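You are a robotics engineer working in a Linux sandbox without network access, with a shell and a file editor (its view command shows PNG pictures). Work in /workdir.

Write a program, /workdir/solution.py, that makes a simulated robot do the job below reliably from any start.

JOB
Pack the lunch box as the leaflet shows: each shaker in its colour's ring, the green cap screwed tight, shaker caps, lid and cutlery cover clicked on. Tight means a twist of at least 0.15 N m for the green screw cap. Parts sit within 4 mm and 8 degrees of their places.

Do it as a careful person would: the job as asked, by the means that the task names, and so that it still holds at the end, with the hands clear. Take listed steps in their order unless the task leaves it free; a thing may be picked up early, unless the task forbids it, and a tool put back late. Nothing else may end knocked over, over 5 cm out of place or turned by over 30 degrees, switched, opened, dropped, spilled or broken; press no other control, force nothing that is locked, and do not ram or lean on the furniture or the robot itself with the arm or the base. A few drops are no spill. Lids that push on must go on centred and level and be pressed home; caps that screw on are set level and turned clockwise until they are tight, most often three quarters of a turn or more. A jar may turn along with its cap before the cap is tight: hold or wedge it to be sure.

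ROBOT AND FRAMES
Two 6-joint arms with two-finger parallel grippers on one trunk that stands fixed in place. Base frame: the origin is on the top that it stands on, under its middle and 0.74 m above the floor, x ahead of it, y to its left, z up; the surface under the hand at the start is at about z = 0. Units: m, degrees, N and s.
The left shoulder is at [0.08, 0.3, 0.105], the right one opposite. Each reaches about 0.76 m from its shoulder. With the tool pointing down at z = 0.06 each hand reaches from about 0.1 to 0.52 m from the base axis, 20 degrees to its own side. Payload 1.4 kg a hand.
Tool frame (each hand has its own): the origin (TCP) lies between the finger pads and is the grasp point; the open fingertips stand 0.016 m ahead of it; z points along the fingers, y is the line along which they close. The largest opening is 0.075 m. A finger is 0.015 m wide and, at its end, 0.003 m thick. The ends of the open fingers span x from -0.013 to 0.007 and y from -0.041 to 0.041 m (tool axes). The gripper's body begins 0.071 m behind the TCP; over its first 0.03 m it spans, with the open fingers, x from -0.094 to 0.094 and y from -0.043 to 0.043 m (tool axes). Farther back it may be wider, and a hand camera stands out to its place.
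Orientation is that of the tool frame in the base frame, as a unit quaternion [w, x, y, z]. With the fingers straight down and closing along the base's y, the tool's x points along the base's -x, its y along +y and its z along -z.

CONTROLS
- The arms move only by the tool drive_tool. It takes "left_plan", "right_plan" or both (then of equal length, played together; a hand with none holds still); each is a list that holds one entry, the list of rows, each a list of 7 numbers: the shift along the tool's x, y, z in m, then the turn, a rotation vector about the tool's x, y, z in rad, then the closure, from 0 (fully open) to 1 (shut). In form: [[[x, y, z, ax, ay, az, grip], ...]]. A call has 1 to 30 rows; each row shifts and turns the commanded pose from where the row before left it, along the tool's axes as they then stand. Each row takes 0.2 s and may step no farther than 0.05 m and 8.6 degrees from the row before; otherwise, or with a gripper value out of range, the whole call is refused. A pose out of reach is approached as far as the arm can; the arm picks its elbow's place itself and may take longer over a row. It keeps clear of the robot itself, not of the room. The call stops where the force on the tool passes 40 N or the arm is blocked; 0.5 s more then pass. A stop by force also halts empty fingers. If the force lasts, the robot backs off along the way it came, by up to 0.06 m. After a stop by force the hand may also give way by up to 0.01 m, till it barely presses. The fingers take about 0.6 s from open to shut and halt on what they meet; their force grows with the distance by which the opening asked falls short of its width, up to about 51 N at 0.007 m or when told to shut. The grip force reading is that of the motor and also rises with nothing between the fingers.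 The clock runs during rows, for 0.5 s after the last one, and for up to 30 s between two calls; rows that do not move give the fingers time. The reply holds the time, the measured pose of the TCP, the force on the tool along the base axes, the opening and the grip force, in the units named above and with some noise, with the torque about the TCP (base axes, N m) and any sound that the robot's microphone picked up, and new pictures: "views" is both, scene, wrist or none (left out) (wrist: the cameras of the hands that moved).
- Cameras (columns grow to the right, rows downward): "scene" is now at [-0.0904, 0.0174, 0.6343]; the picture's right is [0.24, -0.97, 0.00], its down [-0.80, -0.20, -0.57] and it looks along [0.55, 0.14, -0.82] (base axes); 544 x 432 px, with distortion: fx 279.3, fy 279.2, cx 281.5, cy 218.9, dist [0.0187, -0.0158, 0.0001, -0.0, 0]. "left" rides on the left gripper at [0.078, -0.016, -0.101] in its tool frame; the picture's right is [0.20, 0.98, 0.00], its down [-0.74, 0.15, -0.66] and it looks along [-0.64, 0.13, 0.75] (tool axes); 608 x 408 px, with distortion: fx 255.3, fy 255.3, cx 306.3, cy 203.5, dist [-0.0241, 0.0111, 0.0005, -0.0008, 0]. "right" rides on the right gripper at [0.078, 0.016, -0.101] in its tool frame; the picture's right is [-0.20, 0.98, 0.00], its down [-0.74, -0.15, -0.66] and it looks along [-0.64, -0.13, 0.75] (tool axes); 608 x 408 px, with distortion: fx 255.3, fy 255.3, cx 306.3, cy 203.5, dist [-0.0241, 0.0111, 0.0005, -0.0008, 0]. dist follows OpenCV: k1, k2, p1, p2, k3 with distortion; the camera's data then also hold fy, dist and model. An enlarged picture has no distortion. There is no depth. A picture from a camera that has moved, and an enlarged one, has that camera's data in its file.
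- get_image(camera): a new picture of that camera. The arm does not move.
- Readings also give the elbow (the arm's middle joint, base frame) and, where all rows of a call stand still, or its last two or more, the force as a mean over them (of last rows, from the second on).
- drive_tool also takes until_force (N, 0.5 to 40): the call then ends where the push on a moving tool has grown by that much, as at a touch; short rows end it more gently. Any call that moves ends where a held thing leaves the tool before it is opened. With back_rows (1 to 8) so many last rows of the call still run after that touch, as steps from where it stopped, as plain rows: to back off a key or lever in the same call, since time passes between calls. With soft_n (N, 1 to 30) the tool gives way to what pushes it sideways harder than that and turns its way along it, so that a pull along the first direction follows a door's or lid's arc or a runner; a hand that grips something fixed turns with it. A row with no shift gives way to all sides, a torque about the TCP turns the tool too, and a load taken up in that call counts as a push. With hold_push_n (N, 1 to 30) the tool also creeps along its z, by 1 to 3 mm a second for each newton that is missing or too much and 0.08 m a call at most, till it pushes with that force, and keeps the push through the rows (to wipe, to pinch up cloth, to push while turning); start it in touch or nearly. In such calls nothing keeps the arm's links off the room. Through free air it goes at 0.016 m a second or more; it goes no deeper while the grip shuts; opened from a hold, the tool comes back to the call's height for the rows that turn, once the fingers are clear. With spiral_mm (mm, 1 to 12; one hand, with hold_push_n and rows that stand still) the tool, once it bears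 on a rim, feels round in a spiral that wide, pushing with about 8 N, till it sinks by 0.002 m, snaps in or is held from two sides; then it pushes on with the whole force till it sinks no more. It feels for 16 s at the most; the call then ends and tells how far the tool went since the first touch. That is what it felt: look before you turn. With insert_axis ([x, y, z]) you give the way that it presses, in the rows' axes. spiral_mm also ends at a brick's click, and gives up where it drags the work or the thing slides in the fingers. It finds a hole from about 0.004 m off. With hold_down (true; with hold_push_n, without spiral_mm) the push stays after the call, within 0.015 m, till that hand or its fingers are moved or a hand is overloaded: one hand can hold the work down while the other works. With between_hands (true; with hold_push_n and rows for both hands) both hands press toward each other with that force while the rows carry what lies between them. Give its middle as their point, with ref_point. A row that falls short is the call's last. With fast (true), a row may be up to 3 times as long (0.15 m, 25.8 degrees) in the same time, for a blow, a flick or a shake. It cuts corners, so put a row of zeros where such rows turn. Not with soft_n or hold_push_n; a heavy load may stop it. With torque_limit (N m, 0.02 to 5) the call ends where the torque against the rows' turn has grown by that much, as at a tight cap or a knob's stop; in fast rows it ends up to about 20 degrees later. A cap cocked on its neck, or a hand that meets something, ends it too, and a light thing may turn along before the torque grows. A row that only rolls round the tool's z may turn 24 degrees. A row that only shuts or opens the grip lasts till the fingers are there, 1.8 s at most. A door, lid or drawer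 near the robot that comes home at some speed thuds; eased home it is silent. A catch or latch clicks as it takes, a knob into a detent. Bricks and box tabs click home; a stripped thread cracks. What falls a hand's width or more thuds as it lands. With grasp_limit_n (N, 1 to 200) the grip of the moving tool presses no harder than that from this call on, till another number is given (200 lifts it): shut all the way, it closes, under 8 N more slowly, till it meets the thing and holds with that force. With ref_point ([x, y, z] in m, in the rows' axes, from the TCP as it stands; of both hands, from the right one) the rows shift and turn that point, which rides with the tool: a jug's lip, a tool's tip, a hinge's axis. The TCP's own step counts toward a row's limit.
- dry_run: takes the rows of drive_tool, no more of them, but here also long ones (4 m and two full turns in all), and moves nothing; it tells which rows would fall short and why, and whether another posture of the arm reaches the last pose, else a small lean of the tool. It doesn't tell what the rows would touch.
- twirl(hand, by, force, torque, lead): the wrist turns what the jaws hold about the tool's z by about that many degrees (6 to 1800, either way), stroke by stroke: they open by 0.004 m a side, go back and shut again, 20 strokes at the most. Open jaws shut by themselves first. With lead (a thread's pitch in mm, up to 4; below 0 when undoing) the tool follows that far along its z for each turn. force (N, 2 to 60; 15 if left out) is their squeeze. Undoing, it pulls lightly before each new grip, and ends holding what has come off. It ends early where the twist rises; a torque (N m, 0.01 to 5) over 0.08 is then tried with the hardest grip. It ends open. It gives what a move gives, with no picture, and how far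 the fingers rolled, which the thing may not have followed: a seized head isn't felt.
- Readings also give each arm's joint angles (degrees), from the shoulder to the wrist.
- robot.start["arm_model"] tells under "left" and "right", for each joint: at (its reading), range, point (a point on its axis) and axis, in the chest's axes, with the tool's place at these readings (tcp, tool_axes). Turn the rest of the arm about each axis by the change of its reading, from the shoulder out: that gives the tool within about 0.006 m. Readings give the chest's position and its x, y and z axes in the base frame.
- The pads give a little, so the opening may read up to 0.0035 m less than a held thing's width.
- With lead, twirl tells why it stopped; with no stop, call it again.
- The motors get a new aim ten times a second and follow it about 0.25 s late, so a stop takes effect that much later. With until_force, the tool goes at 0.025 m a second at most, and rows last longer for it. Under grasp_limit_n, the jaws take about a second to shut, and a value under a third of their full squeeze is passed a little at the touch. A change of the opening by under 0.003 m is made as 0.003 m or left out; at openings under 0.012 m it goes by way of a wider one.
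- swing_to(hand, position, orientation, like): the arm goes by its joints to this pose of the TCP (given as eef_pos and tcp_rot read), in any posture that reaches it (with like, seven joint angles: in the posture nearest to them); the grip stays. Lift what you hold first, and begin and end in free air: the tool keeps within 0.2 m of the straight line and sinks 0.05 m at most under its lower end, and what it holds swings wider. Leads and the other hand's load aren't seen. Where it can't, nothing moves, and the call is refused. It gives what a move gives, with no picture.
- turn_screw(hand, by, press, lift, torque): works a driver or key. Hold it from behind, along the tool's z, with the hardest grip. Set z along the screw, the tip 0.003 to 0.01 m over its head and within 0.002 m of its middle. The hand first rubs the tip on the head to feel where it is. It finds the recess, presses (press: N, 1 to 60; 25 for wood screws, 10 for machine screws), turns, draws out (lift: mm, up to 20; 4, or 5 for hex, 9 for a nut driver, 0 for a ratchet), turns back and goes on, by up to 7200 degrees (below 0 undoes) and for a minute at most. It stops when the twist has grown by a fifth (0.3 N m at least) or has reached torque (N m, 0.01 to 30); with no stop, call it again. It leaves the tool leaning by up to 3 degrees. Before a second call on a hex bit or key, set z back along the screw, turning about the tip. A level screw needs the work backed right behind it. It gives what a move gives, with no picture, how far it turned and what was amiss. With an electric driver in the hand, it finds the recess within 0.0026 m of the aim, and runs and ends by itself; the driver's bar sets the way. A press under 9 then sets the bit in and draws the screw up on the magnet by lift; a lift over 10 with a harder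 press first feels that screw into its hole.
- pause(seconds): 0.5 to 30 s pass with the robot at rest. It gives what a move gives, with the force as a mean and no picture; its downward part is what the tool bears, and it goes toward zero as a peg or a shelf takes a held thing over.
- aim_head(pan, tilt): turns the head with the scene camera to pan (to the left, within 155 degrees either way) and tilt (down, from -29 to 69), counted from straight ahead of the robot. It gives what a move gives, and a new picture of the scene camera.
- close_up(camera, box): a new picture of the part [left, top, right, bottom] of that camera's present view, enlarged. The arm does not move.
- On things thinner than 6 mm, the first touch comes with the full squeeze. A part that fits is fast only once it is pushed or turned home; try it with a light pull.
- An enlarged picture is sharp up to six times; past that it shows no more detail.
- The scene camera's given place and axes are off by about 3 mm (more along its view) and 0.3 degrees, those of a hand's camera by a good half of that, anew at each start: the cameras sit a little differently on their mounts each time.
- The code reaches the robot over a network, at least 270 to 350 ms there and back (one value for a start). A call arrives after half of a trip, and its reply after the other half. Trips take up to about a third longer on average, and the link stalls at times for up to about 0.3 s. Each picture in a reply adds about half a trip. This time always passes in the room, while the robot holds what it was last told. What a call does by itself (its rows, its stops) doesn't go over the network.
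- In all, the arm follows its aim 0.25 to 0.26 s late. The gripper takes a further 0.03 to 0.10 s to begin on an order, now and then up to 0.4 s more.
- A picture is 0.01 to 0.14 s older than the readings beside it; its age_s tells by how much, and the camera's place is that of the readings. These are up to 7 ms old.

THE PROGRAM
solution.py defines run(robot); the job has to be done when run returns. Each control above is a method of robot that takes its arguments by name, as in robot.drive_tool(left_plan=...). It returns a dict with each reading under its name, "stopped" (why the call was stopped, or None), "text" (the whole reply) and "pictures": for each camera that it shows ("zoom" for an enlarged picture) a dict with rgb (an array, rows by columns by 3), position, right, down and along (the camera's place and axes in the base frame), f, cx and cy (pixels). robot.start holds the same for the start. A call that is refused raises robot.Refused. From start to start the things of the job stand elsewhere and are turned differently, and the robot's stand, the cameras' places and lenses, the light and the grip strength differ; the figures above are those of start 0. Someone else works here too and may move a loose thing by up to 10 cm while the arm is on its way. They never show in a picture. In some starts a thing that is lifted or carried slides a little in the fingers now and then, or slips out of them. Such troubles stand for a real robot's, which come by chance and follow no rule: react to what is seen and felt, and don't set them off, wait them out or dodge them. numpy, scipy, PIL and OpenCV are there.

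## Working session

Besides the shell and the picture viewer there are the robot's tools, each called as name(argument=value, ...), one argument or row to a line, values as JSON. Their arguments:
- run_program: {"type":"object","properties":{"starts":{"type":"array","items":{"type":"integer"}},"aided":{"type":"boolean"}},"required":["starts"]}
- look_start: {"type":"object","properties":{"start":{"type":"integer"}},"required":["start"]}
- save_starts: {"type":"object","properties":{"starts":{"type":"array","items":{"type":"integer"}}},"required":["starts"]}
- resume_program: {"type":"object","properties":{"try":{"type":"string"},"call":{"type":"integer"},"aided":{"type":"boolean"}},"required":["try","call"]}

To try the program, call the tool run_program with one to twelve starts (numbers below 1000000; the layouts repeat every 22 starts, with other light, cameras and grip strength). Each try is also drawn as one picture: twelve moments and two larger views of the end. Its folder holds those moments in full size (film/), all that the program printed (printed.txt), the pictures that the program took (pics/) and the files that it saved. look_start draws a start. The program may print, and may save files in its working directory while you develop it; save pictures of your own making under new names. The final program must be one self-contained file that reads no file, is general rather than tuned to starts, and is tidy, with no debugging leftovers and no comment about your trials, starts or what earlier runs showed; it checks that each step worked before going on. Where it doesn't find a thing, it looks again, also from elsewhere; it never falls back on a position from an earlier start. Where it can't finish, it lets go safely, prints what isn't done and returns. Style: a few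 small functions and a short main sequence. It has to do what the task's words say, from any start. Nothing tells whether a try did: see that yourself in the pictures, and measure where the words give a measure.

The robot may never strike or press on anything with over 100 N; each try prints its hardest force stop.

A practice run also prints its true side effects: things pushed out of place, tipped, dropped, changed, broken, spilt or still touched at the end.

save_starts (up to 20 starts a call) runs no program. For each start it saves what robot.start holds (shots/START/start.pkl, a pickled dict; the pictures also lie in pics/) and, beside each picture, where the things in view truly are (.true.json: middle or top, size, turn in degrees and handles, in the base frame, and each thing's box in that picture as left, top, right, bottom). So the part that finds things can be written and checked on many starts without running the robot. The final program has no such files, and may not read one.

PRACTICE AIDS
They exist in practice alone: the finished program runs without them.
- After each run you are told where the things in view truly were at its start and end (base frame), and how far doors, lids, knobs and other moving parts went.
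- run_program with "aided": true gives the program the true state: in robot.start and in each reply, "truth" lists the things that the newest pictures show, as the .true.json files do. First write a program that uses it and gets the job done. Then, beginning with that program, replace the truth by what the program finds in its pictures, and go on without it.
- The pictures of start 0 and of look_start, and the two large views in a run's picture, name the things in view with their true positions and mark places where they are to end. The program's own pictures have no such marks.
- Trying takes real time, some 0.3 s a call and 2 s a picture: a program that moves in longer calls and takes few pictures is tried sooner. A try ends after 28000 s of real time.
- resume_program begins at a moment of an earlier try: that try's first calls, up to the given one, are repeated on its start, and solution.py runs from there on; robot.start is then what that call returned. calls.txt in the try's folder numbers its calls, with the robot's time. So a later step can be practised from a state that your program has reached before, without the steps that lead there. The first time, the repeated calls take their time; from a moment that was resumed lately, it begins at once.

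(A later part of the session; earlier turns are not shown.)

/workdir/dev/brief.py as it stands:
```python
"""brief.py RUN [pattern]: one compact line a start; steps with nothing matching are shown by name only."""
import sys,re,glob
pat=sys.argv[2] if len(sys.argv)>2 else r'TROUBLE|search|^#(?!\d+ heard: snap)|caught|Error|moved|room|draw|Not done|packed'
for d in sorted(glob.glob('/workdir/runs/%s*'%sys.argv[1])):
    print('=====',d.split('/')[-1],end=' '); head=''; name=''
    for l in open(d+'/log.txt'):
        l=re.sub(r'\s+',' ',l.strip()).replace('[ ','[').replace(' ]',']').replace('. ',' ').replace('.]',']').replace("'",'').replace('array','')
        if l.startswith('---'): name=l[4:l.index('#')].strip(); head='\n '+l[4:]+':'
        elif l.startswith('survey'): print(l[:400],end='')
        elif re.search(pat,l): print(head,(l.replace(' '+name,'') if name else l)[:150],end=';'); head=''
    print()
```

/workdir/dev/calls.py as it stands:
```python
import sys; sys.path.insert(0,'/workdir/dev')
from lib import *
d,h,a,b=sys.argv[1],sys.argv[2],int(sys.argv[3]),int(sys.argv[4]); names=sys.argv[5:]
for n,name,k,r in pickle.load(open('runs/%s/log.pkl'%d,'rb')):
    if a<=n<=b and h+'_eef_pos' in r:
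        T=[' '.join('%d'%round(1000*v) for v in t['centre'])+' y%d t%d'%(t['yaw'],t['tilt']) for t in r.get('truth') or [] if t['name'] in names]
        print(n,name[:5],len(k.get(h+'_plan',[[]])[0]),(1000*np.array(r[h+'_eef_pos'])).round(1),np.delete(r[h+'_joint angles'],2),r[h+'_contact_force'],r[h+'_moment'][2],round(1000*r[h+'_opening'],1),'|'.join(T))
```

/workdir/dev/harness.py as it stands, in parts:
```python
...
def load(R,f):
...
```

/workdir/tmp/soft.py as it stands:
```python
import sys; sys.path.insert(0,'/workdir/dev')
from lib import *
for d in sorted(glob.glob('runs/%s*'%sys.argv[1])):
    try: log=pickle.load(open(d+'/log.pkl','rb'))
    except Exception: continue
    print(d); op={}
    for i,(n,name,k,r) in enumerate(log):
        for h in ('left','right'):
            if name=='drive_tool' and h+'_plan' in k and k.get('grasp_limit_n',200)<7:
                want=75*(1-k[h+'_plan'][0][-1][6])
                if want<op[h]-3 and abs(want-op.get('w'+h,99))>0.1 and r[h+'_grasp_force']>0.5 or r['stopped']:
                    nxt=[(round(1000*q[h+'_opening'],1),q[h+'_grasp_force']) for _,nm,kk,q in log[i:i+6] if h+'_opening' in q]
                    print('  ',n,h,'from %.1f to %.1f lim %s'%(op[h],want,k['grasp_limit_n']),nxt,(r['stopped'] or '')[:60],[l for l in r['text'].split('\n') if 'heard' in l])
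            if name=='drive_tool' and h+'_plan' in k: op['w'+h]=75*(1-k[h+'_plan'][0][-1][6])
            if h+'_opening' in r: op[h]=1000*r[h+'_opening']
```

```bash
cd /workdir; python3 dev/brief.py 025 | cut -c1-900
```

```text
===== 025_start15 survey (([2.6, -1.4]), {frittata 1: ([-0., 0., -4., 0])})
 frittata 1 # 139: moved 0.06 [-63 6.2 4.3 0 -0 1.9];
 frittata 2 # 182: #191 STOP stopped in row 3 (right hand): the held thing left the tool; the commanded pose is now the measured one; TROUBLE the right arm was stopped: stopped in row 3 (right hand): the held thing left the tool; the commanded pose is now the measured one;
 tomato 3 # 316: #328 STOP stopped in row 3 (left hand): the held thing left the tool; the commanded pose is now the measured one; TROUBLE the left arm was stopped: stopped in row 3 (left hand): the held thing left the tool; the commanded pose is now the measured one;
 tomato 3 # 329: #339 STOP stopped in row 3 (left hand): the held thing left the tool; the commanded pose is now the measured one; TROUBLE the left arm was stopped: stopped in row 3 (left hand): the held thing left the tool; the commanded pose is now the measured one;
 green cap # 487: caught [-2 -2.7 1.6 -0.6 1.2 29.8];
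 cover # 816: TROUBLE the left hand cannot get there with the;
 cover # 825: draw 10.902157353409006 [-29 37 93 -1 84 88] [603 531 54] [-110 4]; TROUBLE the is not where it was;
 cover # 843: The lunch box is packed.;
===== 025_start17 survey (([8 , -0.4]), {frittata 1: ([-0., -0., -6., -1]), tomato 2: ([-0., -1., -4., 0]), green cap: ([1., 5., 0., 0]), white cap: ([-12., -6., -0., 0])})
 frittata 1 # 142: moved white cap 0.14 [10.5 7 0 -0 -0 -0];
 tomato 3 # 266: #275 STOP stopped in row 3 (left hand): the held thing left the tool; the commanded pose is now the measured one; TROUBLE the left arm was stopped: stopped in row 3 (left hand): the held thing left the tool; the commanded pose is now the measured one;
 tomato 3 # 276: #283 STOP stopped in row 3 (left hand): the held thing left the tool; the commanded pose is now the measured one; TROUBLE the left arm was stopped: stopped in row 3 (left hand): the held thing left the tool; the commanded pose is now the measured one;
 white cap # 398: caught [4.2 -5.6 -20.1 -1.7 -0.2 -0.7]; #444 STOP stopped in row 3 (left hand): the force on the tool passed its limit at 40 N (the readings are from after the stop); the commanded pose is n; caught [7.5 3 3.1 0.8 -2 -0.2]; #465 STOP stopped in row 3 (left hand): the force on the tool passed its limit at 42 N (the readings are from after the stop); the commanded pose is n; caught [3.1 1.6 3.8 0.5 -1.5 0.3]; caught [9.5 13.3 8.4 3.6 -2.7 -0.4]; caught [8.9 10.2 9.2 2.9 -2.5 -0.3]; caught [-1.1 -2.8 -9.2 -0.5 0.6 -0.3]; TROUBLE the does not go into its place;
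 white cap # 510: search 0.48 84 [8.8 -0.4 2.8 0 -0 0]; TROUBLE the is not where it was;
 white cap # 522: search 0.51 105 [-8.2 -0.5 0 -0 -0 0]; TROUBLE the is not where it was;
 white cap # 548: TROUBLE the is not where it was;
 white cap # 574: TROUBLE the is not where it was;
 white cap # 600: search 0.55 102 [-13 4.5 -0 0 -0 0]; TROUBLE the is not where it was;
 white cap # 626: search 0.55 97 [-6.9 5.2 0 0 -0 0]; TROUBLE the is not where it was; Not done:, green cap, lid, spoon, fork, cover;
===== 025_start19 survey (([1.5, -4.7]), {cover: ([1., 5., -0., 2]), spoon: ([2., -0., -5., -0]), fork: ([3., 0., -5., -0])})
 frittata 1 # 142: #150 STOP stopped in row 3 (right hand): the held thing left the tool; the commanded pose is now the measured one; TROUBLE the right arm was stopped: stopped in row 3 (right hand): the held thing left the tool; the commanded pose is now the measured one;
 cover # 683: search 0.38 278 [-22.9 -3.2 -0 0 -0 -4.2]; TROUBLE the is not where it was;
 cover # 692: draw 6.391218314027924 [-21 43 61 53 91 -3] [537 484 58] [-110 7]; moved 0.12 [11.2 -16.4 0.3 -0.3 -0.9 -1.3]; #765 STOP stopped in row 3 (left hand): the force on the tool passed its limit at 41 N (the readings are from after the stop); the commanded pose is n; caught [2.3 0.7 5.2 1 -0.6 0.2]; The lunch box is packed.;
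===== 025_start49 survey (([4.7, -2.7]), {black cap: ([-7., 4., 0., 0]), spoon: ([4., 3., -6., -0]), fork: ([1., 4., -4., -0])})
 long divider # 83: room [-24 12 0 0 -0 50] [76 0] left 0;
 black cap # 386: TROUBLE the is not where it was;
 cover # 678: The lunch box is packed.;
===== 025_start50 survey (([-3.9, 3.1]), {})
 long divider # 105: room [0 -36 0 -0 -0 -10] [44 0] left 0;
 short divider # 149: caught [3.3 -0.7 8.1 -0.2 -1 -0.1]; caught [4.7 -0.5 6.2 0 -1 -0.1]; caught [3.8 -0.5 5.7 0.1 -1.1 -0]; caught [6.1 -0.7 6 -0.1 -1.5 0.1]; caught [4.5 -0.9 6.5 0.1 -1.2 -0]; caught [4.1 0.7 6.3 0.3 -1 -0.2]; TROUBLE the does not go into its place;
 tomato 3 # 465: search box 0.63 745 [0.6 0.8 -0 -0.8 0.7 0.1]; search box 0.64 753 [3.4 -0.3 -0 -0.8 0.7 0.1];
 salt shaker # 512: TROUBLE the is not where it was;
 cover # 843: The lunch box is packed.;
===== 025_start51 survey (([-1.1, -2.2]), {frittata 2: ([1., 1., -0., 5]), white cap: ([-19., -16., 0., 0]), fork: ([1., 5., -2., -0])})
 frittata 2 # 161: search 0.56 134 [0.2 -1.2 0.3 -0 -0 3.1]; #179 STOP stopped in row 5 (left hand): the held thing left the tool; the commanded pose is now the measured one; TROUBLE the left arm was stopped: stopped in row 5 (left hand): the held thing left the tool; the commanded pose is now the measured one;
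 frittata 2 # 180: search 0.64 130 [3.1 1.5 -5.6 -0 0 5.8]; #198 STOP stopped in row 4 (left hand): the held thing left the tool; the commanded pose is now the measured one; TROUBLE the left arm was stopped: stopped in row 4 (left hand): the held thing left the tool; the commanded pose is now the measured one;
 frittata 2 # 199: #219 STOP stopped in row 4 (left hand): the held thing left the tool; the commanded pose is now the measured one; TROUBLE the left arm was stopped: stopped in row 4 (left hand): the held thing left the tool; the commanded pose is now the measured one;
 white cap # 480: moved 0.0 [17.7 18.9 -0 0 -0 0];
 green cap # 509: search box 0.64 396 [3.1 0.3 0 0.8 0 0.3]; caught [-2.6 -1.5 1.4 -0.4 0.9 29.7];
 lid # 690: search box 0.55 618 [2.4 -0.1 -0 0.2 0.2 -0.4];
 cover # 785: The lunch box is packed.;
===== 025_start52 survey (([1.7, 2.3]), {lid: ([-23., -74., 0., -1]), ice pack: ([2., -6., 0., 0])})
 long divider # 80: caught [-3.5 -0.4 19.4 0.4 -0.9 0.5]; caught [-1.6 -0.2 25.5 0.9 -1 0.6]; caught [16.8 8.1 12.9 1.5 -4.7 -1.1]; caught [-0.2 1.1 13.2 0.6 -1.1 0.7]; caught [17.1 6.6 11.5 1.3 -5 -1]; caught [18.2 7.9 12.4 1.5 -5.3 -1]; TROUBLE the does not go into its place;
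 long divider # 258: caught [17.1 7.3 12.4 1.4 -4.9 -1]; caught [18.9 7.1 11.3 1.1 -5.5 -1.1]; caught [17 7.7 12 1.2 -5.1 -1.2]; caught [13.1 6 14 1 -4 -0.7]; caught [17.4 7.3 12 1.2 -5.5 -1.3]; caught [16.7 7 12.4 1.4 -4.9 -1.2]; TROUBLE the does not go into its place;
 long divider # 422: caught [16.1 6.6 12.5 1.4 -4.9 -1.1]; caught [-0.9 2 13.7 0.9 -1 0.4]; caught [15.7 5.8 11.6 1 -5 -1.1]; caught [17.2 6.2 12 1 -5.2 -1.1]; caught [17.5 5.3 11.9 0.9 -5.6 -1.3]; caught [16.5 6.4 12.2 1.3 -5 -1.1]; TROUBLE the does not go into its place;
 long divider # 585: caught [-0.2 -2.8 25.1 0.2 -1.8 0.2]; caught [16.3 6.5 12.4 1.1 -4.9 -1.2]; caught [18.2 6.5 12.3 0.8 -5.8 -1.3]; caught [4 1 13.8 -0.1 -2.8 -0.8];
 frittata 1 # 748: #758 STOP stopped in row 3 (right hand): the held thing left the tool; the commanded pose is now the measured one; TROUBLE the right arm was stopped: stopped in row 3 (right hand): the held thing left the tool; the commanded pose is now the measured one;
 frittata 1 # 759: TROUBLE the does not sit right;
 frittata 1 # 810: moved lid 0.12 [-68.2 40.5 0 -0 0 1.1]; TROUBLE the does not sit right;
 frittata 1 # 841: #860 STOP stopped in row 5 (left hand): the held thing left the tool; the commanded pose is now the measured one; TROUBLE the left arm was stopped: stopped in row 5 (left hand): the held thing left the tool; the commanded pose is now the measured one;
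 tomato 2 # 1007: #1015 STOP stopped in row 3 (right hand): the held thing left the tool; the commanded pose is now the measured one; TROUBLE the right arm was stopped: stopped in row 3 (right hand): the held thing left the tool; the commanded pose is now the measured one;
===== 025_start79 survey (([3.8, -2.8]), {ice pack: ([-9., -2., -0., 1])})
 long divider # 81: room [-60 -36 -3 -0 -0 50] [72 0] left 0; caught [-0.1 3.3 18.2 -0.8 0.4 -0]; caught [-6.1 2.9 17.4 -0.5 2.1 -0.5]; caught [4.6 -1.5 14 -1.2 -1 -0]; caught [-4.9 1.3 15.5 -0.9 1.6 -0.3]; caught [-6.8 4.4 29.8 -1.2 1.9 -0.7]; caught [-6.9 3.1 17.5 -0.8 2.3 -0.3]; TROUBLE the does not go into its place;
 long divider # 275: caught [-5.2 -0.5 14.7 -1.1 1.9 -0.2];
 frittata 1 # 345: #355 STOP stopped in row 3 (left hand): the held thing left the tool; the commanded pose is now the measured one; TROUBLE the left arm was stopped: stopped in row 3 (left hand): the held thing left the tool; the commanded pose is now the measured one;
 ice pack # 403: TROUBLE the is not where it was;
 tomato 2 # 493: #500 STOP stopped in row 3 (left hand): the held thing left the tool; the commanded pose is now the measured one; TROUBLE the left arm was stopped: stopped in row 3 (left hand): the held thing left the tool; the commanded pose is now the measured one;
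 tomato 2 # 501: #508 STOP stopped in row 2 (left hand): the held thing left the tool; the commanded pose is now the measured one; TROUBLE the left arm was stopped: stopped in row 2 (left hand): the held thing left the tool; the commanded pose is now the measured one;
 tomato 2 # 509: #516 STOP stopped in row 3 (left hand): the held thing left the tool; the commanded pose is now the measured one; TROUBLE the left arm was stopped: stopped in row 3 (left hand): the held thing left the tool; the commanded pose is now the measured one;
 tomato 2 # 517: TROUBLE the is not where it was;
 tomato 2 # 519: TROUBLE the left hand cannot get there with the;
 tomato 2 # 544: draw 18.774582185736012 [11 -16 139 31 84 78] [326 189 53] [-102 42]; moved 0.01 [80.8 -42.4 13.5 0 0 0]; moved pot 0.04 [-97.2 40.4 -0 0 0 0]; draw 16.832310699611913 [10 -18 141 33 84 77] [317 195 55] [-102 42]; moved 0.15 [-14.4 -1.8 18.3 -0 -0 0]; TROUBLE the left hand cannot get there with the;
 tomato 2 # 559: draw 17.636319276105894 [10 -19 141 33 83 77] [313 193 55] [-101 43]; moved 0.31 [-10.4 0.4 19.1 -0 -0 0]; moved 0.0 [80.9 -42.9 12.6 0 -0 -0]; moved pot 0.06 [-13.9 5.1 -0 0 -0 -0]; draw 16.23964715593766 [9 -22 143 34 83 76] [304 200 56] [-102 42]; moved 0.16 [-15.4 -2.2 17.7 0 -0 0]; TROUBLE the left hand cannot get there with the; Not done:, tomato 3, pepper shaker, salt shaker, pot, black cap, white cap, green cap, lid, spoon, fork, cover;
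```

```bash
cd /workdir; python3 tmp/soft.py 025 | cut -c1-190; python3 - <<'E'
import pickle
for n,name,k,r in pickle.load(open('/workdir/runs/025_start79/log.pkl','rb')):
    if n in (500,508,516): print(n,name,k,r['text'][:700],[(t['centre'],t['size']) for t in r['truth'] if 'tomato' in t['name']])
E
```

```text
runs/025_start15
   149 right from 60.0 to 41.8 lim 3 [(41.8, 5.9), (41.8, 5.6), (41.8, 4.7), (41.8, 6.2), (41.8, 5.8)]  []
   168 left from 60.2 to 41.8 lim 3 [(42.2, 5.0), (42.2, 5.3), (42.2, 4.6), (42.2, 4.8)]  []
   191 right from 59.8 to 41.8 lim 3 [(41.8, 5.6), (41.8, 5.3), (72.9, 0.1), (59.8, 0.1)] stopped in row 3 (right hand): the held thing left the tool; []
   200 right from 59.8 to 41.5 lim 3 [(41.8, 5.4), (41.8, 5.5), (41.8, 5.1), (41.8, 5.1), (41.8, 5.3)]  []
   223 left from 60.2 to 41.5 lim 3 [(42.7, 2.9), (42.7, 2.2), (42.7, 3.2), (42.7, 2.6)]  []
   273 left from 40.8 to 22.8 lim 3 [(22.4, 4.2), (22.4, 4.5), (22.4, 4.1), (22.4, 3.6)]  []
   301 left from 40.5 to 22.8 lim 3 [(22.4, 4.7), (22.4, 4.8), (22.4, 4.6), (22.4, 5.2)]  []
   328 left from 41.5 to 22.8 lim 3 [(23.0, 2.7), (23.0, 3.5), (53.9, 0.1), (41.0, 0.1), (41.0, 0.1)] stopped in row 3 (left hand): the held thing left the tool;  []
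   339 left from 41.0 to 22.5 lim 3 [(22.6, 3.6), (22.6, 3.8), (53.6, 0.1), (40.6, 0.1)] stopped in row 3 (left hand): the held thing left the tool;  []
   349 left from 40.6 to 22.2 lim 3 [(22.4, 4.8), (22.4, 4.3), (22.4, 4.8), (22.4, 4.5)]  []
runs/025_start17
   151 left from 60.2 to 41.8 lim 3 [(42.0, 4.2), (42.0, 4.8), (42.0, 4.4), (42.0, 4.5)]  []
   178 left from 60.0 to 41.8 lim 3 [(45.4, 6.7), (45.1, 6.4), (45.1, 5.9), (45.1, 5.6)]  []
   228 left from 40.8 to 22.8 lim 3 [(22.6, 4.0), (22.6, 3.8), (22.6, 3.9), (22.6, 3.6)]  []
   252 left from 40.6 to 22.8 lim 3 [(22.3, 4.5), (22.3, 4.5), (22.3, 4.9), (22.3, 4.1)]  []
   275 left from 41.3 to 22.8 lim 3 [(23.0, 3.2), (23.0, 3.4), (54.0, 0.0), (41.0, 0.1)] stopped in row 3 (left hand): the held thing left the tool;  []
   283 left from 41.0 to 22.5 lim 3 [(22.8, 4.0), (22.8, 4.1), (53.8, 0.0), (40.8, 0.1)] stopped in row 3 (left hand): the held thing left the tool;  []
   291 left from 40.8 to 22.2 lim 3 [(22.6, 5.2), (22.6, 4.4), (22.6, 4.0), (22.6, 4.5)]  []
runs/025_start19
   150 right from 60.0 to 41.8 lim 3 [(41.8, 5.3), (41.8, 4.5), (72.9, 0.1), (60.9, 0.0)] stopped in row 3 (right hand): the held thing left the tool; []
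   159 right from 60.9 to 41.5 lim 3 [(42.4, 3.0), (42.4, 2.6), (42.4, 2.9), (42.4, 2.5), (42.4, 2.6)]  []
   182 left from 60.1 to 41.5 lim 3 [(42.0, 5.1), (42.0, 4.4), (42.0, 4.8), (42.0, 5.1)]  []
   210 right from 60.4 to 41.8 lim 3 [(42.1, 4.0), (42.1, 3.9), (42.1, 3.6), (42.1, 3.6)]  []
   267 right from 41.1 to 22.8 lim 3 [(22.9, 3.9), (22.9, 3.9), (22.9, 3.9), (22.9, 4.1)]  []
   295 left from 40.8 to 22.8 lim 3 [(22.6, 4.2), (22.6, 4.5), (22.6, 4.6), (22.6, 5.6)]  []
   324 right from 40.9 to 22.8 lim 3 [(22.6, 4.7), (22.6, 4.6), (22.6, 4.1), (22.6, 4.2)]  []
runs/025_start49
   161 left from 60.2 to 41.8 lim 3 [(42.2, 4.6), (42.1, 5.0), (42.1, 5.1), (42.1, 4.8)]  []
   185 left from 60.0 to 41.8 lim 3 [(41.9, 5.5), (41.9, 5.9), (41.9, 5.1), (41.9, 4.6)]  []
   253 left from 40.9 to 22.8 lim 3 [(23.2, 1.7), (23.2, 1.8), (23.2, 1.8), (23.2, 2.0)]  []
   272 left from 41.3 to 22.8 lim 3 [(22.8, 3.2), (22.8, 3.2), (22.8, 3.5), (22.8, 3.2)]  []
   295 left from 40.8 to 22.8 lim 3 [(23.2, 2.4), (23.2, 2.0), (23.2, 2.3), (23.2, 2.9)]  []
runs/025_start50
   350 left from 60.3 to 41.8 lim 3 [(42.1, 4.0), (42.1, 4.1), (42.1, 4.1), (42.1, 3.9)]  []
   376 left from 60.1 to 41.8 lim 3 [(42.6, 2.2), (42.6, 2.5), (42.6, 3.0), (42.6, 2.6)]  []
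   424 left from 41.9 to 22.8 lim 3 [(22.4, 6.8), (22.4, 7.7), (22.4, 7.2), (22.4, 7.6)]  []
   447 left from 38.2 to 22.8 lim 3 [(22.9, 3.4), (22.9, 3.6), (22.9, 3.6), (22.9, 3.7)]  []
   473 left from 40.8 to 22.8 lim 3 [(22.6, 4.6), (22.6, 4.2), (22.6, 4.2), (22.6, 4.2)]  []
runs/025_start51
   145 left from 60.5 to 41.8 lim 3 [(42.2, 5.0), (42.2, 4.7), (42.2, 4.2), (42.2, 5.0)]  []
   171 left from 60.1 to 41.8 lim 3 [(45.0, 4.6), (45.0, 3.9), (45.0, 3.3), (45.0, 4.0)]  []
   179 left from 45.0 to 41.8 lim 3 [(41.8, 8.7), (41.8, 9.2), (41.8, 9.3), (41.8, 8.9), (41.8, 8.7)] stopped in row 5 (left hand): the held thing left the tool;  []
   197 left from 59.8 to 41.8 lim 3 [(44.6, 4.2), (41.5, 9.0), (41.5, 8.5), (41.5, 8.8), (41.5, 8.1)]  []
   198 left from 44.6 to 41.8 lim 3 [(41.5, 9.0), (41.5, 8.5), (41.5, 8.8), (41.5, 8.1), (41.5, 8.4)] stopped in row 4 (left hand): the held thing left the tool;  []
   218 left from 60.5 to 41.8 lim 3 [(44.6, 1.8), (41.8, 8.3), (41.8, 8.5), (41.8, 8.7), (41.8, 9.0)]  []
   219 left from 44.6 to 41.8 lim 3 [(41.8, 8.3), (41.8, 8.5), (41.8, 8.7), (41.8, 9.0), (41.8, 8.2)] stopped in row 4 (left hand): the held thing left the tool;  []
   236 left from 59.8 to 41.8 lim 3 [(41.8, 7.5), (41.8, 7.2), (41.8, 7.4), (41.8, 7.3)]  []
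   286 right from 40.9 to 22.8 lim 3 [(22.9, 4.5), (22.9, 4.4), (22.9, 4.2), (22.9, 4.8)]  []
   317 right from 38.7 to 22.8 lim 3 [(23.2, 2.5), (23.2, 2.1), (23.2, 2.7), (23.2, 2.1)]  []
   344 right from 41.2 to 22.8 lim 3 [(22.9, 3.4), (22.9, 3.8), (22.9, 3.7), (22.9, 3.9)]  []
runs/025_start52
   758 right from 60.1 to 41.8 lim 3 [(41.8, 5.5), (41.8, 4.9), (73.1, 0.0), (59.8, 0.0)] stopped in row 3 (right hand): the held thing left the tool; []
   766 right from 59.8 to 41.5 lim 3 [(42.5, 2.6), (42.5, 2.4), (42.5, 3.2), (42.5, 1.7), (42.5, 1.9)]  []
   791 left from 60.1 to 41.5 lim 3 [(42.1, 5.0), (42.1, 4.7), (42.1, 5.1), (42.1, 4.6)]  []
   822 left from 51.1 to 41.5 lim 3 [(41.8, 4.2), (41.8, 4.8), (41.8, 4.8), (41.8, 4.3)]  []
   853 left from 50.8 to 41.5 lim 3 [(42.5, 2.6), (42.5, 2.7), (42.5, 2.0), (42.5, 2.6)]  []
   860 left from 42.5 to 41.5 lim 3 [(41.8, 0.1), (41.8, 0.1), (41.8, 0.0), (74.9, 0.1), (74.9, 0.0), (74.9, 0.0)] stopped in row 5 (left hand): the held thing left the tool;  []
   895 left from 47.9 to 41.5 lim 3 [(42.5, 2.8), (42.5, 2.6), (42.5, 2.1), (42.5, 2.9)]  []
   918 right from 60.5 to 41.8 lim 3 [(42.1, 4.2), (42.1, 3.5), (42.1, 4.0), (42.1, 4.1)]  []
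   991 right from 42.8 to 22.8 lim 3 [(22.3, 6.8), (22.3, 7.5), (22.3, 6.6), (22.3, 7.2)]  []
   1015 right from 41.4 to 22.8 lim 3 [(23.0, 2.9), (23.0, 3.6), (54.0, 0.1), (34.9, 0.1), (34.9, 0.2)] stopped in row 3 (right hand): the held thing left the tool; []
   1026 right from 34.9 to 22.5 lim 3 [(22.7, 4.4), (22.7, 4.1), (22.7, 4.5), (22.7, 4.7)]  []
   1048 right from 40.7 to 22.8 lim 3 [(22.7, 5.1), (22.7, 4.9), (22.7, 4.7), (22.7, 4.9)]  []
runs/025_start79
   355 left from 59.7 to 41.8 lim 3 [(41.8, 5.7), (41.8, 5.4), (72.9, 0.1), (59.7, 0.1)] stopped in row 3 (left hand): the held thing left the tool;  []
   364 left from 59.7 to 41.5 lim 3 [(42.4, 2.2), (42.4, 2.4), (42.4, 2.7), (42.4, 2.6)]  []
   389 left from 60.2 to 41.8 lim 3 [(42.1, 4.0), (42.1, 4.3), (42.1, 3.5), (42.1, 4.1)]  []
   478 left from 40.8 to 22.8 lim 3 [(23.2, 1.9), (23.2, 2.2), (23.2, 2.5), (23.2, 2.5)]  []
   500 left from 41.3 to 22.8 lim 3 [(23.0, 3.2), (23.0, 3.0), (54.0, 0.1), (41.8, 0.2)] stopped in row 3 (left hand): the held thing left the tool;  []
   508 left from 41.8 to 22.5 lim 3 [(22.4, 6.0), (22.4, 5.8), (54.3, 0.0), (41.3, 0.1)] stopped in row 2 (left hand): the held thing left the tool;  []
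   516 left from 41.3 to 22.2 lim 3 [(22.4, 0.1), (22.4, 0.1), (54.5, 0.0), (54.5, 0.1), (54.5, 0.1)] stopped in row 3 (left hand): the held thing left the tool;  []
500 drive_tool {'left_plan': [[[np.float64(-0.0), np.float64(0.0), np.float64(0.0), np.float64(0.0), np.float64(0.0), np.float64(-0.0), 0.696], [np.float64(-0.0), np.float64(0.0), np.float64(0.0), np.float64(0.0), np.float64(0.0), np.float64(-0.0), 0.696], [np.float64(-0.0), np.float64(0.0), np.float64(0.0), np.float64(0.0), np.float64(0.0), np.float64(-0.0), 0.696]]], 'grasp_limit_n': 3} time: 1195.0
left_eef_pos: [0.3166, 0.1897, 0.0215]
left_tcp_rot: [-0.001, 0.143, 0.99, -0.008]
left_contact_force: [-0.6, 0.4, 1.2]
left_mean force: [0.32, 0.24, 0.95]
left_moment: [0.0, 0.03, -0.02]
left_opening: 0.023
left_grasp_force: 3.2
left_joint angles: [21.9, 15.4, 0.0, 111.2, 53.3, 89.1, 5.5]
left_elbow: [0.144, 0.2662, 0.3599]
right_eef_pos: [0.1324, -0.5606, 0.3331]
right_tcp_rot: [0.314, 0.564, 0.729, -0.227]
right_contact_force: [0.3, 0.7, 0.3]
right_mean force: [0.16, -0.26, 0.27]
right_moment: [0.05, 0.05, -0.02]
right_opening: 0.0751
right_grasp_force: 0.2
right_joint angles: [-75.3, -16.1, 0.0, 76.3, 74.2, 88.9, 0.7]
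right_elbow: [0.047, -0.248, 0.3592]
left joints allow a  [([0.319, 0.191, 0.012], [0.024, 0.024, 0.024]), ([0.39, 0.204, 0.018], [0.024, 0.024, 0.024]), ([0.194, 0.431, 0.016], [0.024, 0.024, 0.024])]
508 drive_tool {'left_plan': [[[np.float64(0.0), np.float64(0.0), np.float64(0.0), np.float64(-0.0), np.float64(0.0), np.float64(-0.0), 0.7], [np.float64(0.0), np.float64(0.0), np.float64(0.0), np.float64(-0.0), np.float64(0.0), np.float64(-0.0), 0.7], [np.float64(0.0), np.float64(0.0), np.float64(0.0), np.float64(-0.0), np.float64(0.0), np.float64(-0.0), 0.7]]], 'grasp_limit_n': 3} time: 1211.8
left_eef_pos: [0.3141, 0.1897, 0.0209]
left_tcp_rot: [0.102, 0.143, 0.984, -0.022]
left_contact_force: [0.0, -0.5, 0.8]
left_mean force: [0.28, 0.23, 1.14]
left_moment: [0.03, 0.04, 0.02]
left_opening: 0.0224
left_grasp_force: 6.0
left_joint angles: [22.8, 4.4, 0.0, 123.5, 40.2, 90.6, 6.3]
left_elbow: [0.0971, 0.284, 0.3681]
right_eef_pos: [0.1324, -0.5605, 0.333]
right_tcp_rot: [0.313, 0.565, 0.729, -0.227]
right_contact_force: [-0.7, 0.1, 0.1]
right_mean force: [0.07, 0.07, 0.15]
right_moment: [0.02, -0.01, 0.05]
right_opening: 0.0751
right_grasp_force: 0.0
right_joint angles: [-75.3, -16.1, 0.0, 76.3, 74.2, 88.9, 0.7]
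right_elbow: [0.047, -0.248, 0.3592]
left joints allow a t [([0.319, 0.19, 0.012], [0.024, 0.024, 0.024]), ([0.39, 0.204, 0.018], [0.024, 0.024, 0.024]), ([0.194, 0.431, 0.016], [0.024, 0.024, 0.024])]
516 drive_tool {'left_plan': [[[np.float64(0.0), np.float64(0.0), np.float64(-0.0), np.float64(0.0), np.float64(0.0), np.float64(0.0), 0.704], [np.float64(0.0), np.float64(0.0), np.float64(-0.0), np.float64(0.0), np.float64(0.0), np.float64(0.0), 0.704], [np.float64(0.0), np.float64(0.0), np.float64(-0.0), np.float64(0.0), np.float64(0.0), np.float64(0.0), 0.704]]], 'grasp_limit_n': 3} time: 1229.3
left_eef_pos: [0.315, 0.1895, 0.0237]
left_tcp_rot: [-0.104, 0.14, 0.985, 0.002]
left_contact_force: [-0.1, -0.3, 1.6]
left_mean force: [-0.06, 0.36, 1.14]
left_moment: [0.01, 0.05, -0.07]
left_opening: 0.0224
left_grasp_force: 0.1
left_joint angles: [21.2, 25.7, 0.0, 99.7, 66.2, 87.5, 4.8]
left_elbow: [0.1852, 0.251, 0.3429]
right_eef_pos: [0.1324, -0.5605, 0.333]
right_tcp_rot: [0.313, 0.565, 0.729, -0.227]
right_contact_force: [0.0, 0.6, 0.6]
right_mean force: [0.04, -0.04, -0.1]
right_moment: [0.02, 0.01, -0.02]
right_opening: 0.0751
right_grasp_force: 0.0
right_joint angles: [-75.3, -16.1, 0.0, 76.3, 74.2, 88.9, 0.7]
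right_elbow: [0.047, -0.248, 0.3592]
left joints allow a  [([0.319, 0.19, 0.01], [0.024, 0.024, 0.024]), ([0.39, 0.204, 0.018], [0.024, 0.024, 0.024]), ([0.194, 0.431, 0.016], [0.024, 0.024, 0.024])]
```

```bash
cd /workdir; awk '/--- long divider/{c++} c>=1' runs/025_start52/log.txt | sed 's/  */ /g' | grep -v blur | head -52 | cut -c1-150;  python3 dev/calls.py 025_start52 right 90 118 'long divider' 'lunch box' | cut -c1-200;  python3 dev/calls.py 025_start52 left 90 118 'long divider' 'lunch box' | cut -c1-200 | head -3
```

```text
--- long divider # 80
plan long divider 5.3 ('left', 24.0) None 5.0 0.1
 side view 0.85 [ 0. -0. 15. -0. -0. 80.]
 locate long divider 0.97 374 [-1.4 1.2 0.6 0. -0.2 0.5]
 grasp long divider [-1.8 0.7 -0.5 -0.5 0. 0.1] opening 2.2 3 54.3
 along long divider 1.0 238 -0.62 [-0.1 -0.5 0. 0.2 -0.1 0. ]
 locate box 0.71 861 [ 3.3 0.6 1. -0. -0.3 0. ]
 along long divider 0.99 349 -0.05 [-0. 0. -0.1 0.1 0. 0.1]
 at [-5. 0. 48.2 0. 3.2 -0.1]
 at [-4.6 -1.2 37.7 -0.1 4.3 0.8]
 at [-4.4 0. 28.3 0.5 1.6 0.6]
 at [-4.1 0.1 24.3 0.8 -0. 0.6]
 down [-3.5 -0. 19.8 0.4 -1. 0.5]
 caught [-3.5 -0.4 19.4 0.4 -0.9 0.5]
 regrip [ 240. -140. -0. 0. 0. -60.]
 along long divider 0.98 364 1.76 [ 0. 1.5 0.1 -0.5 0.1 -0.2]
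 locate box 0.81 808 [-1.2 -2. 2.2 -0.1 -0.1 0.4]
 along long divider 0.98 358 0.22 [-0. -0. -0.1 -0.8 0. -0.1]
 at [-5.1 0.6 47.4 -0.1 3.3 0. ]
 at [-1.1 -0.9 36.6 -0.3 3.8 0.7]
 at [-1.5 -0. 31.1 0.5 1.5 0.6]
 at [-1.9 1.2 30.4 1.3 -0.2 0.7]
 down [-1. 0.7 29.5 1.4 -1.1 0.6]
 caught [-1.6 -0.2 25.5 0.9 -1. 0.6]
 regrip [ 240. -140. -0. 0. 0. -60.]
 along long divider 0.99 376 1.68 [ 0.1 1.4 -0. -0.5 0.1 -0.2]
 locate box 0.81 821 [-0.5 0. 0.4 -0.1 -0.2 -0.1]
 along long divider 0.98 369 0.16 [-0. -0.1 -0.2 -0.8 0. -0.1]
 at [-5.4 0.4 46.9 -0. 3.3 0.1]
 at [14.4 5. 34.3 1.3 1.3 -0.1]
 at [16.3 6.6 29.2 1.8 -2. -0.2]
 at [17.4 8. 25.5 1.9 -4.2 -0.7]
 down [17.3 8.3 13.4 1.5 -4.9 -1.1]
 caught [16.8 8.1 12.9 1.5 -4.7 -1.1]
 regrip [ 240. -140. -0. 0. 0. -60.]
 along long divider 0.98 371 1.8 [ 0.1 1.4 0.1 -0.6 -0. -0.4]
 locate box 0.82 826 [-0.6 0.1 0.1 -0.2 -0.2 0. ]
 along long divider 0.98 363 0.1 [-0. -0.1 -0.1 -0.8 0. 0.1]
 at [-5. 0.5 48.8 0.1 3.3 -0. ]
 at [ 0.1 -1.3 35.5 -0.4 3.5 0.6]
 at [ 0. -1.2 29.8 0.5 1.2 0.6]
 at [-0.6 0.4 29.2 1.4 -0.4 0.7]
 down [ 0.4 0.3 28.2 1.3 -1.4 0.6]
 caught [-0.2 1.1 13.2 0.6 -1.1 0.7]
 regrip [ 240. -140. -0. 0. 0. -60.]
 along long divider 0.99 379 1.67 [ 0. 1.3 0.2 -0.5 0. -0.3]
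 locate box 0.8 824 [ 0.1 0.1 0.1 -0.1 -0.1 -0.1]
 along long divider 0.98 370 0.2 [-0. -0. -0.1 -0.7 0. -0. ]
 at [-4.4 0.2 47.2 -0.1 3.2 -0.1]
 at [14. 5.1 33.8 1.3 1.3 -0.2]
 at [16.6 6.9 28.7 1.7 -2. -0.3]
 at [16.8 7.6 24.6 2.1 -4.4 -0.6]
90 drive 0 [ 130.3 -560.9  341.8] [-75.3 -16.   74.5  74.6  89.7   1.2] [-0.1, 0.9, -1.5] -0.05 74.9 312 55 21 y-90 t0|486 61 24 y-88 t0
91 drive 0 [ 130.3 -561.   341.9] [-75.3 -16.   74.5  74.6  89.7   1.2] [-0.2, 1.2, -2.3] 0.0 74.9 312 55 21 y-90 t0|486 61 24 y-88 t0
92 drive 0 [ 130.2 -561.   342. ] [-75.3 -16.   74.4  74.6  89.7   1.2] [-0.2, 1.1, -1.6] -0.03 74.9 312 55 21 y-90 t0|486 61 24 y-88 t1
94 drive 0 [ 130.2 -560.8  342.1] [-75.3 -16.   74.4  74.6  89.6   1.2] [1.4, 0.6, -1.4] -0.04 74.9 312 55 21 y-90 t0|482 62 66 y-88 t1
95 drive 0 [ 130.2 -560.9  342.3] [-75.4 -16.   74.4  74.6  89.6   1.2] [-0.3, 0.3, -0.9] -0.05 74.9 312 55 21 y-90 t0|312 56 66 y-90 t1
98 drive 0 [ 130.2 -561.   342.5] [-75.4 -16.   74.3  74.6  89.6   1.2] [0.3, 0.4, -1.8] 0.0 74.9 312 55 21 y-90 t0|311 56 66 y-90 t3
99 drive 0 [ 130.2 -561.   342.6] [-75.4 -15.9  74.3  74.6  89.6   1.1] [0.3, -0.1, -2.3] 0.0 74.9 312 55 21 y-90 t0|312 55 68 y-90 t3
100 drive 0 [ 130.4 -561.   342.5] [-75.4 -15.9  74.3  74.6  89.6   1.1] [-0.1, 0.8, -0.7] -0.04 74.9 312 55 21 y-90 t0|312 55 68 y-90 t3
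101 drive 0 [ 130.4 -561.1  342.6] [-75.4 -15.9  74.3  74.6  89.6   1.1] [0.2, -0.2, -1.4] -0.02 74.9 312 55 21 y-90 t0|311 55 57 y-90 t1
102 drive 0 [ 130.4 -561.1  342.6] [-75.4 -15.9  74.2  74.6  89.6   1.1] [-0.2, 1.0, -1.0] -0.06 74.9 312 54 21 y-90 t0|312 54 47 y-90 t6
103 drive 0 [ 130.4 -561.1  342.7] [-75.4 -15.9  74.2  74.6  89.6   1.1] [0.8, 0.0, -0.6] -0.02 74.9 312 54 21 y-90 t0|312 54 44 y-90 t8
104 drive 0 [ 130.4 -561.1  342.7] [-75.4 -15.9  74.2  74.6  89.6   1.1] [0.3, 0.7, -1.1] -0.04 74.9 312 54 21 y-90 t0|312 54 43 y-90 t9
105 drive 0 [ 130.4 -561.2  342.8] [-75.4 -15.9  74.2  74.6  89.6   1.1] [-0.2, 0.7, -0.7] -0.06 74.9 312 54 21 y-90 t0|312 54 40 y-90 t10
106 drive 0 [ 130.4 -561.2  342.9] [-75.4 -15.9  74.2  74.6  89.6   1.1] [-0.5, 0.5, -0.9] -0.02 74.9 312 54 21 y-90 t0|312 54 40 y-90 t10
107 drive 0 [ 130.4 -561.2  342.9] [-75.4 -15.9  74.2  74.6  89.6   1.1] [-0.4, 0.3, -0.8] -0.06 74.9 312 54 21 y-90 t0|312 54 40 y-90 t10
108 drive 0 [ 130.4 -561.2  342.9] [-75.4 -15.9  74.2  74.6  89.6   1.1] [0.1, 0.0, -1.1] 0.0 74.9 312 54 21 y-90 t0|312 54 40 y-90 t10
109 drive 0 [ 130.4 -561.3  343. ] [-75.4 -15.9  74.2  74.6  89.6   1.1] [0.3, -0.6, -1.0] -0.03 74.9 312 54 21 y-90 t0|312 54 40 y-90 t10
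110 drive 0 [ 130.4 -561.3  343. ] [-75.4 -15.9  74.2  74.6  89.6   1.1] [1.1, 0.3, -0.3] -0.01 74.9 312 54 21 y-90 t0|310 56 65 y-90 t6
111 drive 0 [ 130.2 -561.5  343.2] [-75.4 -15.9  74.1  74.6  89.6   1.1] [0.0, 1.4, -0.3] -0.01 74.9 312 54 21 y-90 t0|310 55 101 y-90 t6
112 drive 0 [ 130.2 -561.6  343.3] [-75.4 -15.9  74.1  74.6  89.6   1.1] [0.4, 1.1, 0.4] -0.03 74.9 312 54 21 y-90 t0|235 -144 94 y-60 t9
113 drive 0 [ 130.3 -561.6  343.4] [-75.4 -15.9  74.1  74.6  89.5   1.1] [0.4, -0.2, -0.1] -0.02 74.9 312 54 21 y-90 t0|238 -146 22 y-60 t3
114 drive 0 [ 130.3 -561.6  343.4] [-75.4 -15.9  74.1  74.6  89.5   1.1] [-0.1, 0.4, -0.9] -0.07 74.9 312 54 21 y-90 t0|238 -146 22 y-60 t3
115 drive 0 [ 130.3 -561.6  343.5] [-75.4 -15.9  74.1  74.6  89.5   1.1] [0.7, 0.5, -0.4] -0.02 74.9 312 54 21 y-90 t0|237 -146 18 y-60 t1
116 drive 0 [ 130.3 -561.7  343.5] [-75.4 -15.9  74.1  74.6  89.5   1.1] [-0.2, 0.0, -0.2] -0.04 74.9 312 54 21 y-90 t0|237 -146 18 y-60 t1
117 drive 0 [ 130.3 -561.7  343.5] [-75.4 -15.9  74.1  74.6  89.5   1.1] [-0.1, 0.1, -1.0] -0.03 74.9 312 54 21 y-90 t0|237 -146 18 y-60 t0
118 drive 0 [ 130.3 -561.7  343.5] [-75.4 -15.9  74.1  74.6  89.5   1.1] [0.8, 0.7, -0.8] -0.03 74.9 312 54 21 y-90 t0|237 -146 18 y-60 t0
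90 drive 4 [485.4  60.8  41.3] [ 27.6  45.4  59.7  63.1  72.2 -58.8] [3.9, -1.9, -0.2] -0.01 19.4 312 55 21 y-90 t0|486 61 24 y-88 t0
91 drive 3 [485.7  60.5  41.4] [ 27.6  45.3  59.8  63.   72.2 -58.8] [3.4, -1.8, 1.5] -0.03 19.4 312 55 21 y-90 t0|486 61 24 y-88 t0
92 drive 3 [485.8  60.7  41.4] [ 27.6  45.3  59.8  63.   72.2 -58.9] [4.0, -1.0, -0.4] -0.02 2.2 312 55 21 y-90 t0|486 61 24 y-88 t1
```

```bash
cd /workdir; awk '/--- long divider/{c++} c>=1' runs/025_start79/log.txt | sed 's/  */ /g' | grep -v blur | head -45 | cut -c1-150;  python3 dev/calls.py 025_start79 left 103 125 'long divider' 'lunch box' | cut -c1-200;  awk '/--- short divider/{c++} c>=1' runs/025_start50/log.txt | sed 's/  */ /g' | grep -v blur | head -28 | cut -c1-150
```

```text
--- long divider # 81
room [-60. -36. -3. -0. -0. 50.] [72. 0.] left 0
 locate box 0.9 882 [-2. 0.5 -1.3 -0.3 0.2 -0.1]
 locate box 0.9 856 [ 0.1 -0.2 -0. -0.2 0.2 0. ]
 grasp box [ 0.3 0.3 -0.6 -0.3 0.1 -0.1] opening 2.7 3 50.7
plan long divider 2.8 ('left', 0.0) None 2.7 0.2
 side view 1.0 [46. 39. 15. -0. -0. 40.]
 locate long divider 0.95 173 [-0.3 -2. -0.9 0.1 -0. -0.9]
 grasp long divider [-1.3 -0.4 -0. 0.3 0.3 -0. ] opening 2.4 3 51.8
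 along long divider 1.0 209 -0.62 [ 0.1 -0.6 -0.1 0. -0.1 -0. ]
 locate box 0.8 817 [-0.9 -0.5 2.4 0.1 0. -0.5]
 along long divider 1.0 289 0.14 [-0. 0.1 -0.1 -0. 0. -0.1]
 at [-4.1 0.2 48.1 0.1 3.2 -0.3]
 at [ 0.7 2.2 28.1 0.1 4.4 -0.3]
 at [-0.2 1. 25.4 -0.9 2.8 -0.2]
 at [ 0.7 0.9 24.5 -1.6 0.6 -0.3]
 down [ 0.3 1.8 21. -1.4 0.2 0. ]
 caught [-0.1 3.3 18.2 -0.8 0.4 -0. ]
 regrip [280. 400. 0. 0. 0. 30.]
 along long divider 1.0 291 0.51 [-0.5 0.7 -0.1 0.3 -0.1 -0. ]
 locate box 0.92 824 [-1.8 -0.7 1.1 0. 0.3 0.4]
 along long divider 1.0 290 0.11 [-0. -0. -0.1 -0.2 0. -0. ]
 at [-5.3 0.8 47.9 0.2 3.2 -0. ]
 at [-5.6 3.1 36.1 0.4 5.1 -0.9]
 at [-6.5 1.5 27.1 -0.6 4. -0.8]
 at [-5.2 1.3 21.8 -1.1 2.3 -0.8]
 down [-5.4 1.7 19.6 -1. 1.7 -0.5]
 caught [-6.1 2.9 17.4 -0.5 2.1 -0.5]
 regrip [280. 400. 0. 0. 0. 30.]
 along long divider 1.0 290 0.46 [-0.5 0.4 0.1 0. 0. -0. ]
 locate box 0.92 830 [-0.1 0.1 0.2 0. 0.2 0.1]
 along long divider 1.0 290 0.09 [-0. 0.1 -0. -0. 0. 0.1]
 at [-5.2 0.7 47.9 0. 3.2 -0.2]
 at [ 8.8 -1.7 34.4 -0.4 2. -0.4]
 at [ 7.2 -3.1 26.4 -1.5 -0. -0.3]
 at [ 6.2 -3.9 18.8 -1.8 -1.5 -0.3]
 down [ 5.5 -3.8 17.6 -2. -1.5 -0.1]
 caught [ 4.6 -1.5 14. -1.2 -1. -0. ]
 regrip [280. 400. 0. 0. 0. 30.]
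 along long divider 1.0 291 0.13 [-0.5 0.3 -0. 0.2 0.1 0.1]
 locate box 0.93 823 [-0.1 -0.1 0. 0. 0.2 0. ]
 along long divider 0.99 291 0.37 [ 0.1 0. -0.1 -0.2 0. -0.2]
 at [-4.6 0. 48.7 0.1 3. 0.2]
 at [ 1.3 3.6 27.3 0.7 4.4 -0.2]
 at [-1.9 1.6 24.9 -0.6 3.4 -0.5]
104 drive 8 [486.3 420.7  89.2] [-10.6  38.9  60.3  80.8  88.9 -95.1] [-4.6, -0.8, -1.2] -0.05 2.4 162 517 21 y-46 t0|485 420 72 y-83 t0
105 drive 30 [159.4 516.8  94.6] [-74.7  -2.6 114.1  68.3  89.6  57.8] [1.3, 1.9, 1.3] -0.03 2.4 162 517 21 y-46 t0|157 518 72 y134 t1
106 drive 8 [161.9 516.8  86.6] [-74.5  -2.3 115.8  66.3  89.   58.4] [1.6, 0.0, 0.2] 0.03 2.4 162 517 21 y-46 t0|161 517 64 y134 t1
109 drive 8 [163.  514.   88.3] [-76.   -1.  114.8  67.8  86.1  56.9] [0.4, 0.3, 1.0] 0.03 2.4 162 517 21 y-46 t0|162 514 65 y134 t5
110 drive 8 [162.5 515.4  90. ] [-76.1  -0.7 114.1  68.3  86.1  56.2] [1.3, -0.2, 0.9] 0.07 2.4 162 517 21 y-46 t0|162 515 67 y133 t5
111 drive 3 [162.5 515.9  89.7] [-76.1  -0.6 114.2  68.1  86.1  56.2] [0.1, -0.2, 1.0] 0.03 2.4 162 517 21 y-46 t0|162 516 67 y133 t5
112 drive 11 [157.2 518.5  69.8] [-78.    1.1 117.3  63.9  85.1  54.2] [1.8, -1.1, 3.0] 0.02 2.4 160 518 21 y-46 t0|158 517 47 y133 t6
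113 drive 6 [158.9 517.6  67. ] [-77.2  -0.5 119.2  61.8  85.8  55.2] [-2.5, 3.1, 7.1] -0.16 2.4 160 518 21 y-46 t0|158 517 44 y133 t8
114 drive 6 [159.  517.1  66. ] [-76.2  -2.2 120.7  60.3  87.3  56.2] [-3.9, 3.0, 14.0] -0.08 2.4 160 518 21 y-46 t0|158 517 44 y133 t8
115 drive 3 [159.4 517.   65.8] [-75.8  -2.6 121.   60.   87.9  56.7] [-5.7, 3.8, 15.1] -0.08 2.4 160 518 21 y-46 t0|159 517 44 y133 t8
116 drive 7 [159.2 517.   64.3] [-75.8  -2.3 121.   59.9  87.9  56.8] [-6.6, 0.9, 23.2] -0.13 2.4 160 518 21 y-46 t0|159 517 44 y133 t8
117 drive 4 [159.3 517.   63.7] [-75.8  -2.3 121.1  59.8  87.9  56.8] [-5.9, 2.0, 24.6] -0.15 2.4 160 518 21 y-46 t0|159 517 43 y133 t8
118 drive 4 [158.9 516.1  62.5] [-75.8  -2.2 121.4  59.6  87.9  56.8] [-6.5, 1.1, 25.2] -0.11 2.4 160 518 21 y-46 t0|159 517 43 y133 t9
119 drive 3 [158.2 515.   59.7] [-75.8  -1.8 121.6  59.5  87.9  56.8] [-6.4, 1.3, 30.2] -0.15 2.4 160 518 21 y-46 t0|159 517 43 y133 t9
120 drive 3 [159.8 517.1  62.5] [-75.8  -2.4 121.5  59.2  87.7  56.9] [0.0, 0.3, 3.6] -0.04 2.4 160 518 21 y-46 t0|159 517 40 y133 t10
121 drive 6 [163.1 512.6  88.2] [-76.   -0.9 114.8  68.1  86.   56.5] [-0.1, -1.2, -0.7] 0.03 2.4 160 518 21 y-46 t0|163 512 66 y133 t13
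122 drive 7 [163.3 512.7 125.4] [-76.   -2.  107.4  76.4  85.8  56.3] [1.1, -0.5, -1.3] 0.04 2.4 160 518 21 y-46 t0|163 513 103 y133 t13
123 drive 25 [275.2 402.  118.8] [-26.7   1.7 104.2  73.6  88.6   2.1] [-0.1, -0.2, 1.9] 0.01 2.4 160 518 21 y-46 t0|274 403 101 y30 t8
124 drive 25 [278.8 401.4  38.3] [-26.3   4.6 119.7  53.9  88.7   2.6] [-0.2, 1.1, 8.9] -0.03 2.2 160 518 21 y-46 t0|280 402 18 y30 t1
125 drive 3 [278.9 401.4  39. ] [-26.2   4.5 119.6  54.   88.6   2.6] [0.0, 0.8, 1.3] -0.03 2.2 160 518 21 y-46 t0|280 402 18 y30 t1
--- short divider # 149
plan short divider 2.3 ('left', 0.0) None 2.3 0.0
 side view 0.73 [-38. -32. 15. -0. -0. 40.]
 locate short divider 0.83 107 [4.2 2.1 0.6 0. 0. 0.6]
 grasp short divider [-0.5 -0.1 2.4 0.1 0.3 -0.1] opening 2.1 3 48.8
 along short divider 0.79 286 0.3 [ 0.6 0.7 -0.1 0.6 -0.1 0.2]
 locate box 0.81 786 [ 2. -0. 0.3 0.1 0.1 0.2]
 along short divider 0.95 281 0.19 [ 0. 0. -0.1 -0.3 0. -0.1]
 at [-4.8 -0. 48.1 0.2 4.9 -0.1]
 at [ 2.3 -1. 30.9 0.3 5.7 -0.1]
 at [ 4.1 -1. 25.3 -0.1 1.4 -0.1]
 at [ 3.5 -1.2 12.6 -0.1 -0.5 -0.1]
 down [ 2.7 -0.6 10.1 -0.1 -0.8 0. ]
 caught [ 3.3 -0.7 8.1 -0.2 -1. -0.1]
 regrip [260. 540. 0. 0. 0. 30.]
 along short divider 0.94 291 0.55 [-0. 0.5 0. -0. 0. -0.1]
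 locate box 0.87 770 [ 0.2 0.4 -0. 0.1 0. 0. ]
 along short divider 0.94 285 0.78 [-0.2 1. -0.5 0.2 -0. 0.1]
 regrip [260. 540. 0. 0. 0. 30.]
 along short divider 0.93 291 0.07 [ 0.1 0. 0.2 -0.1 0. -0. ]
 locate box 0.85 782 [-0.2 0.3 -0. 0.1 0.1 0. ]
 along short divider 0.95 285 0.02 [-0. -0. -0.1 -0.1 0. 0. ]
 at [-5.7 0.3 46.7 0.2 5.4 -0.2]
 at [ 2.6 -0.6 29.1 0.2 6.1 -0.2]
 at [ 4.1 -0.8 28.1 -0.1 1.1 0.1]
 at [ 5.2 -0.9 17. -0.3 -0.9 -0.1]
 down [ 4.5 -0.8 7. 0.1 -1. -0.1]
 caught [ 4.7 -0.5 6.2 0. -1. -0.1]
```

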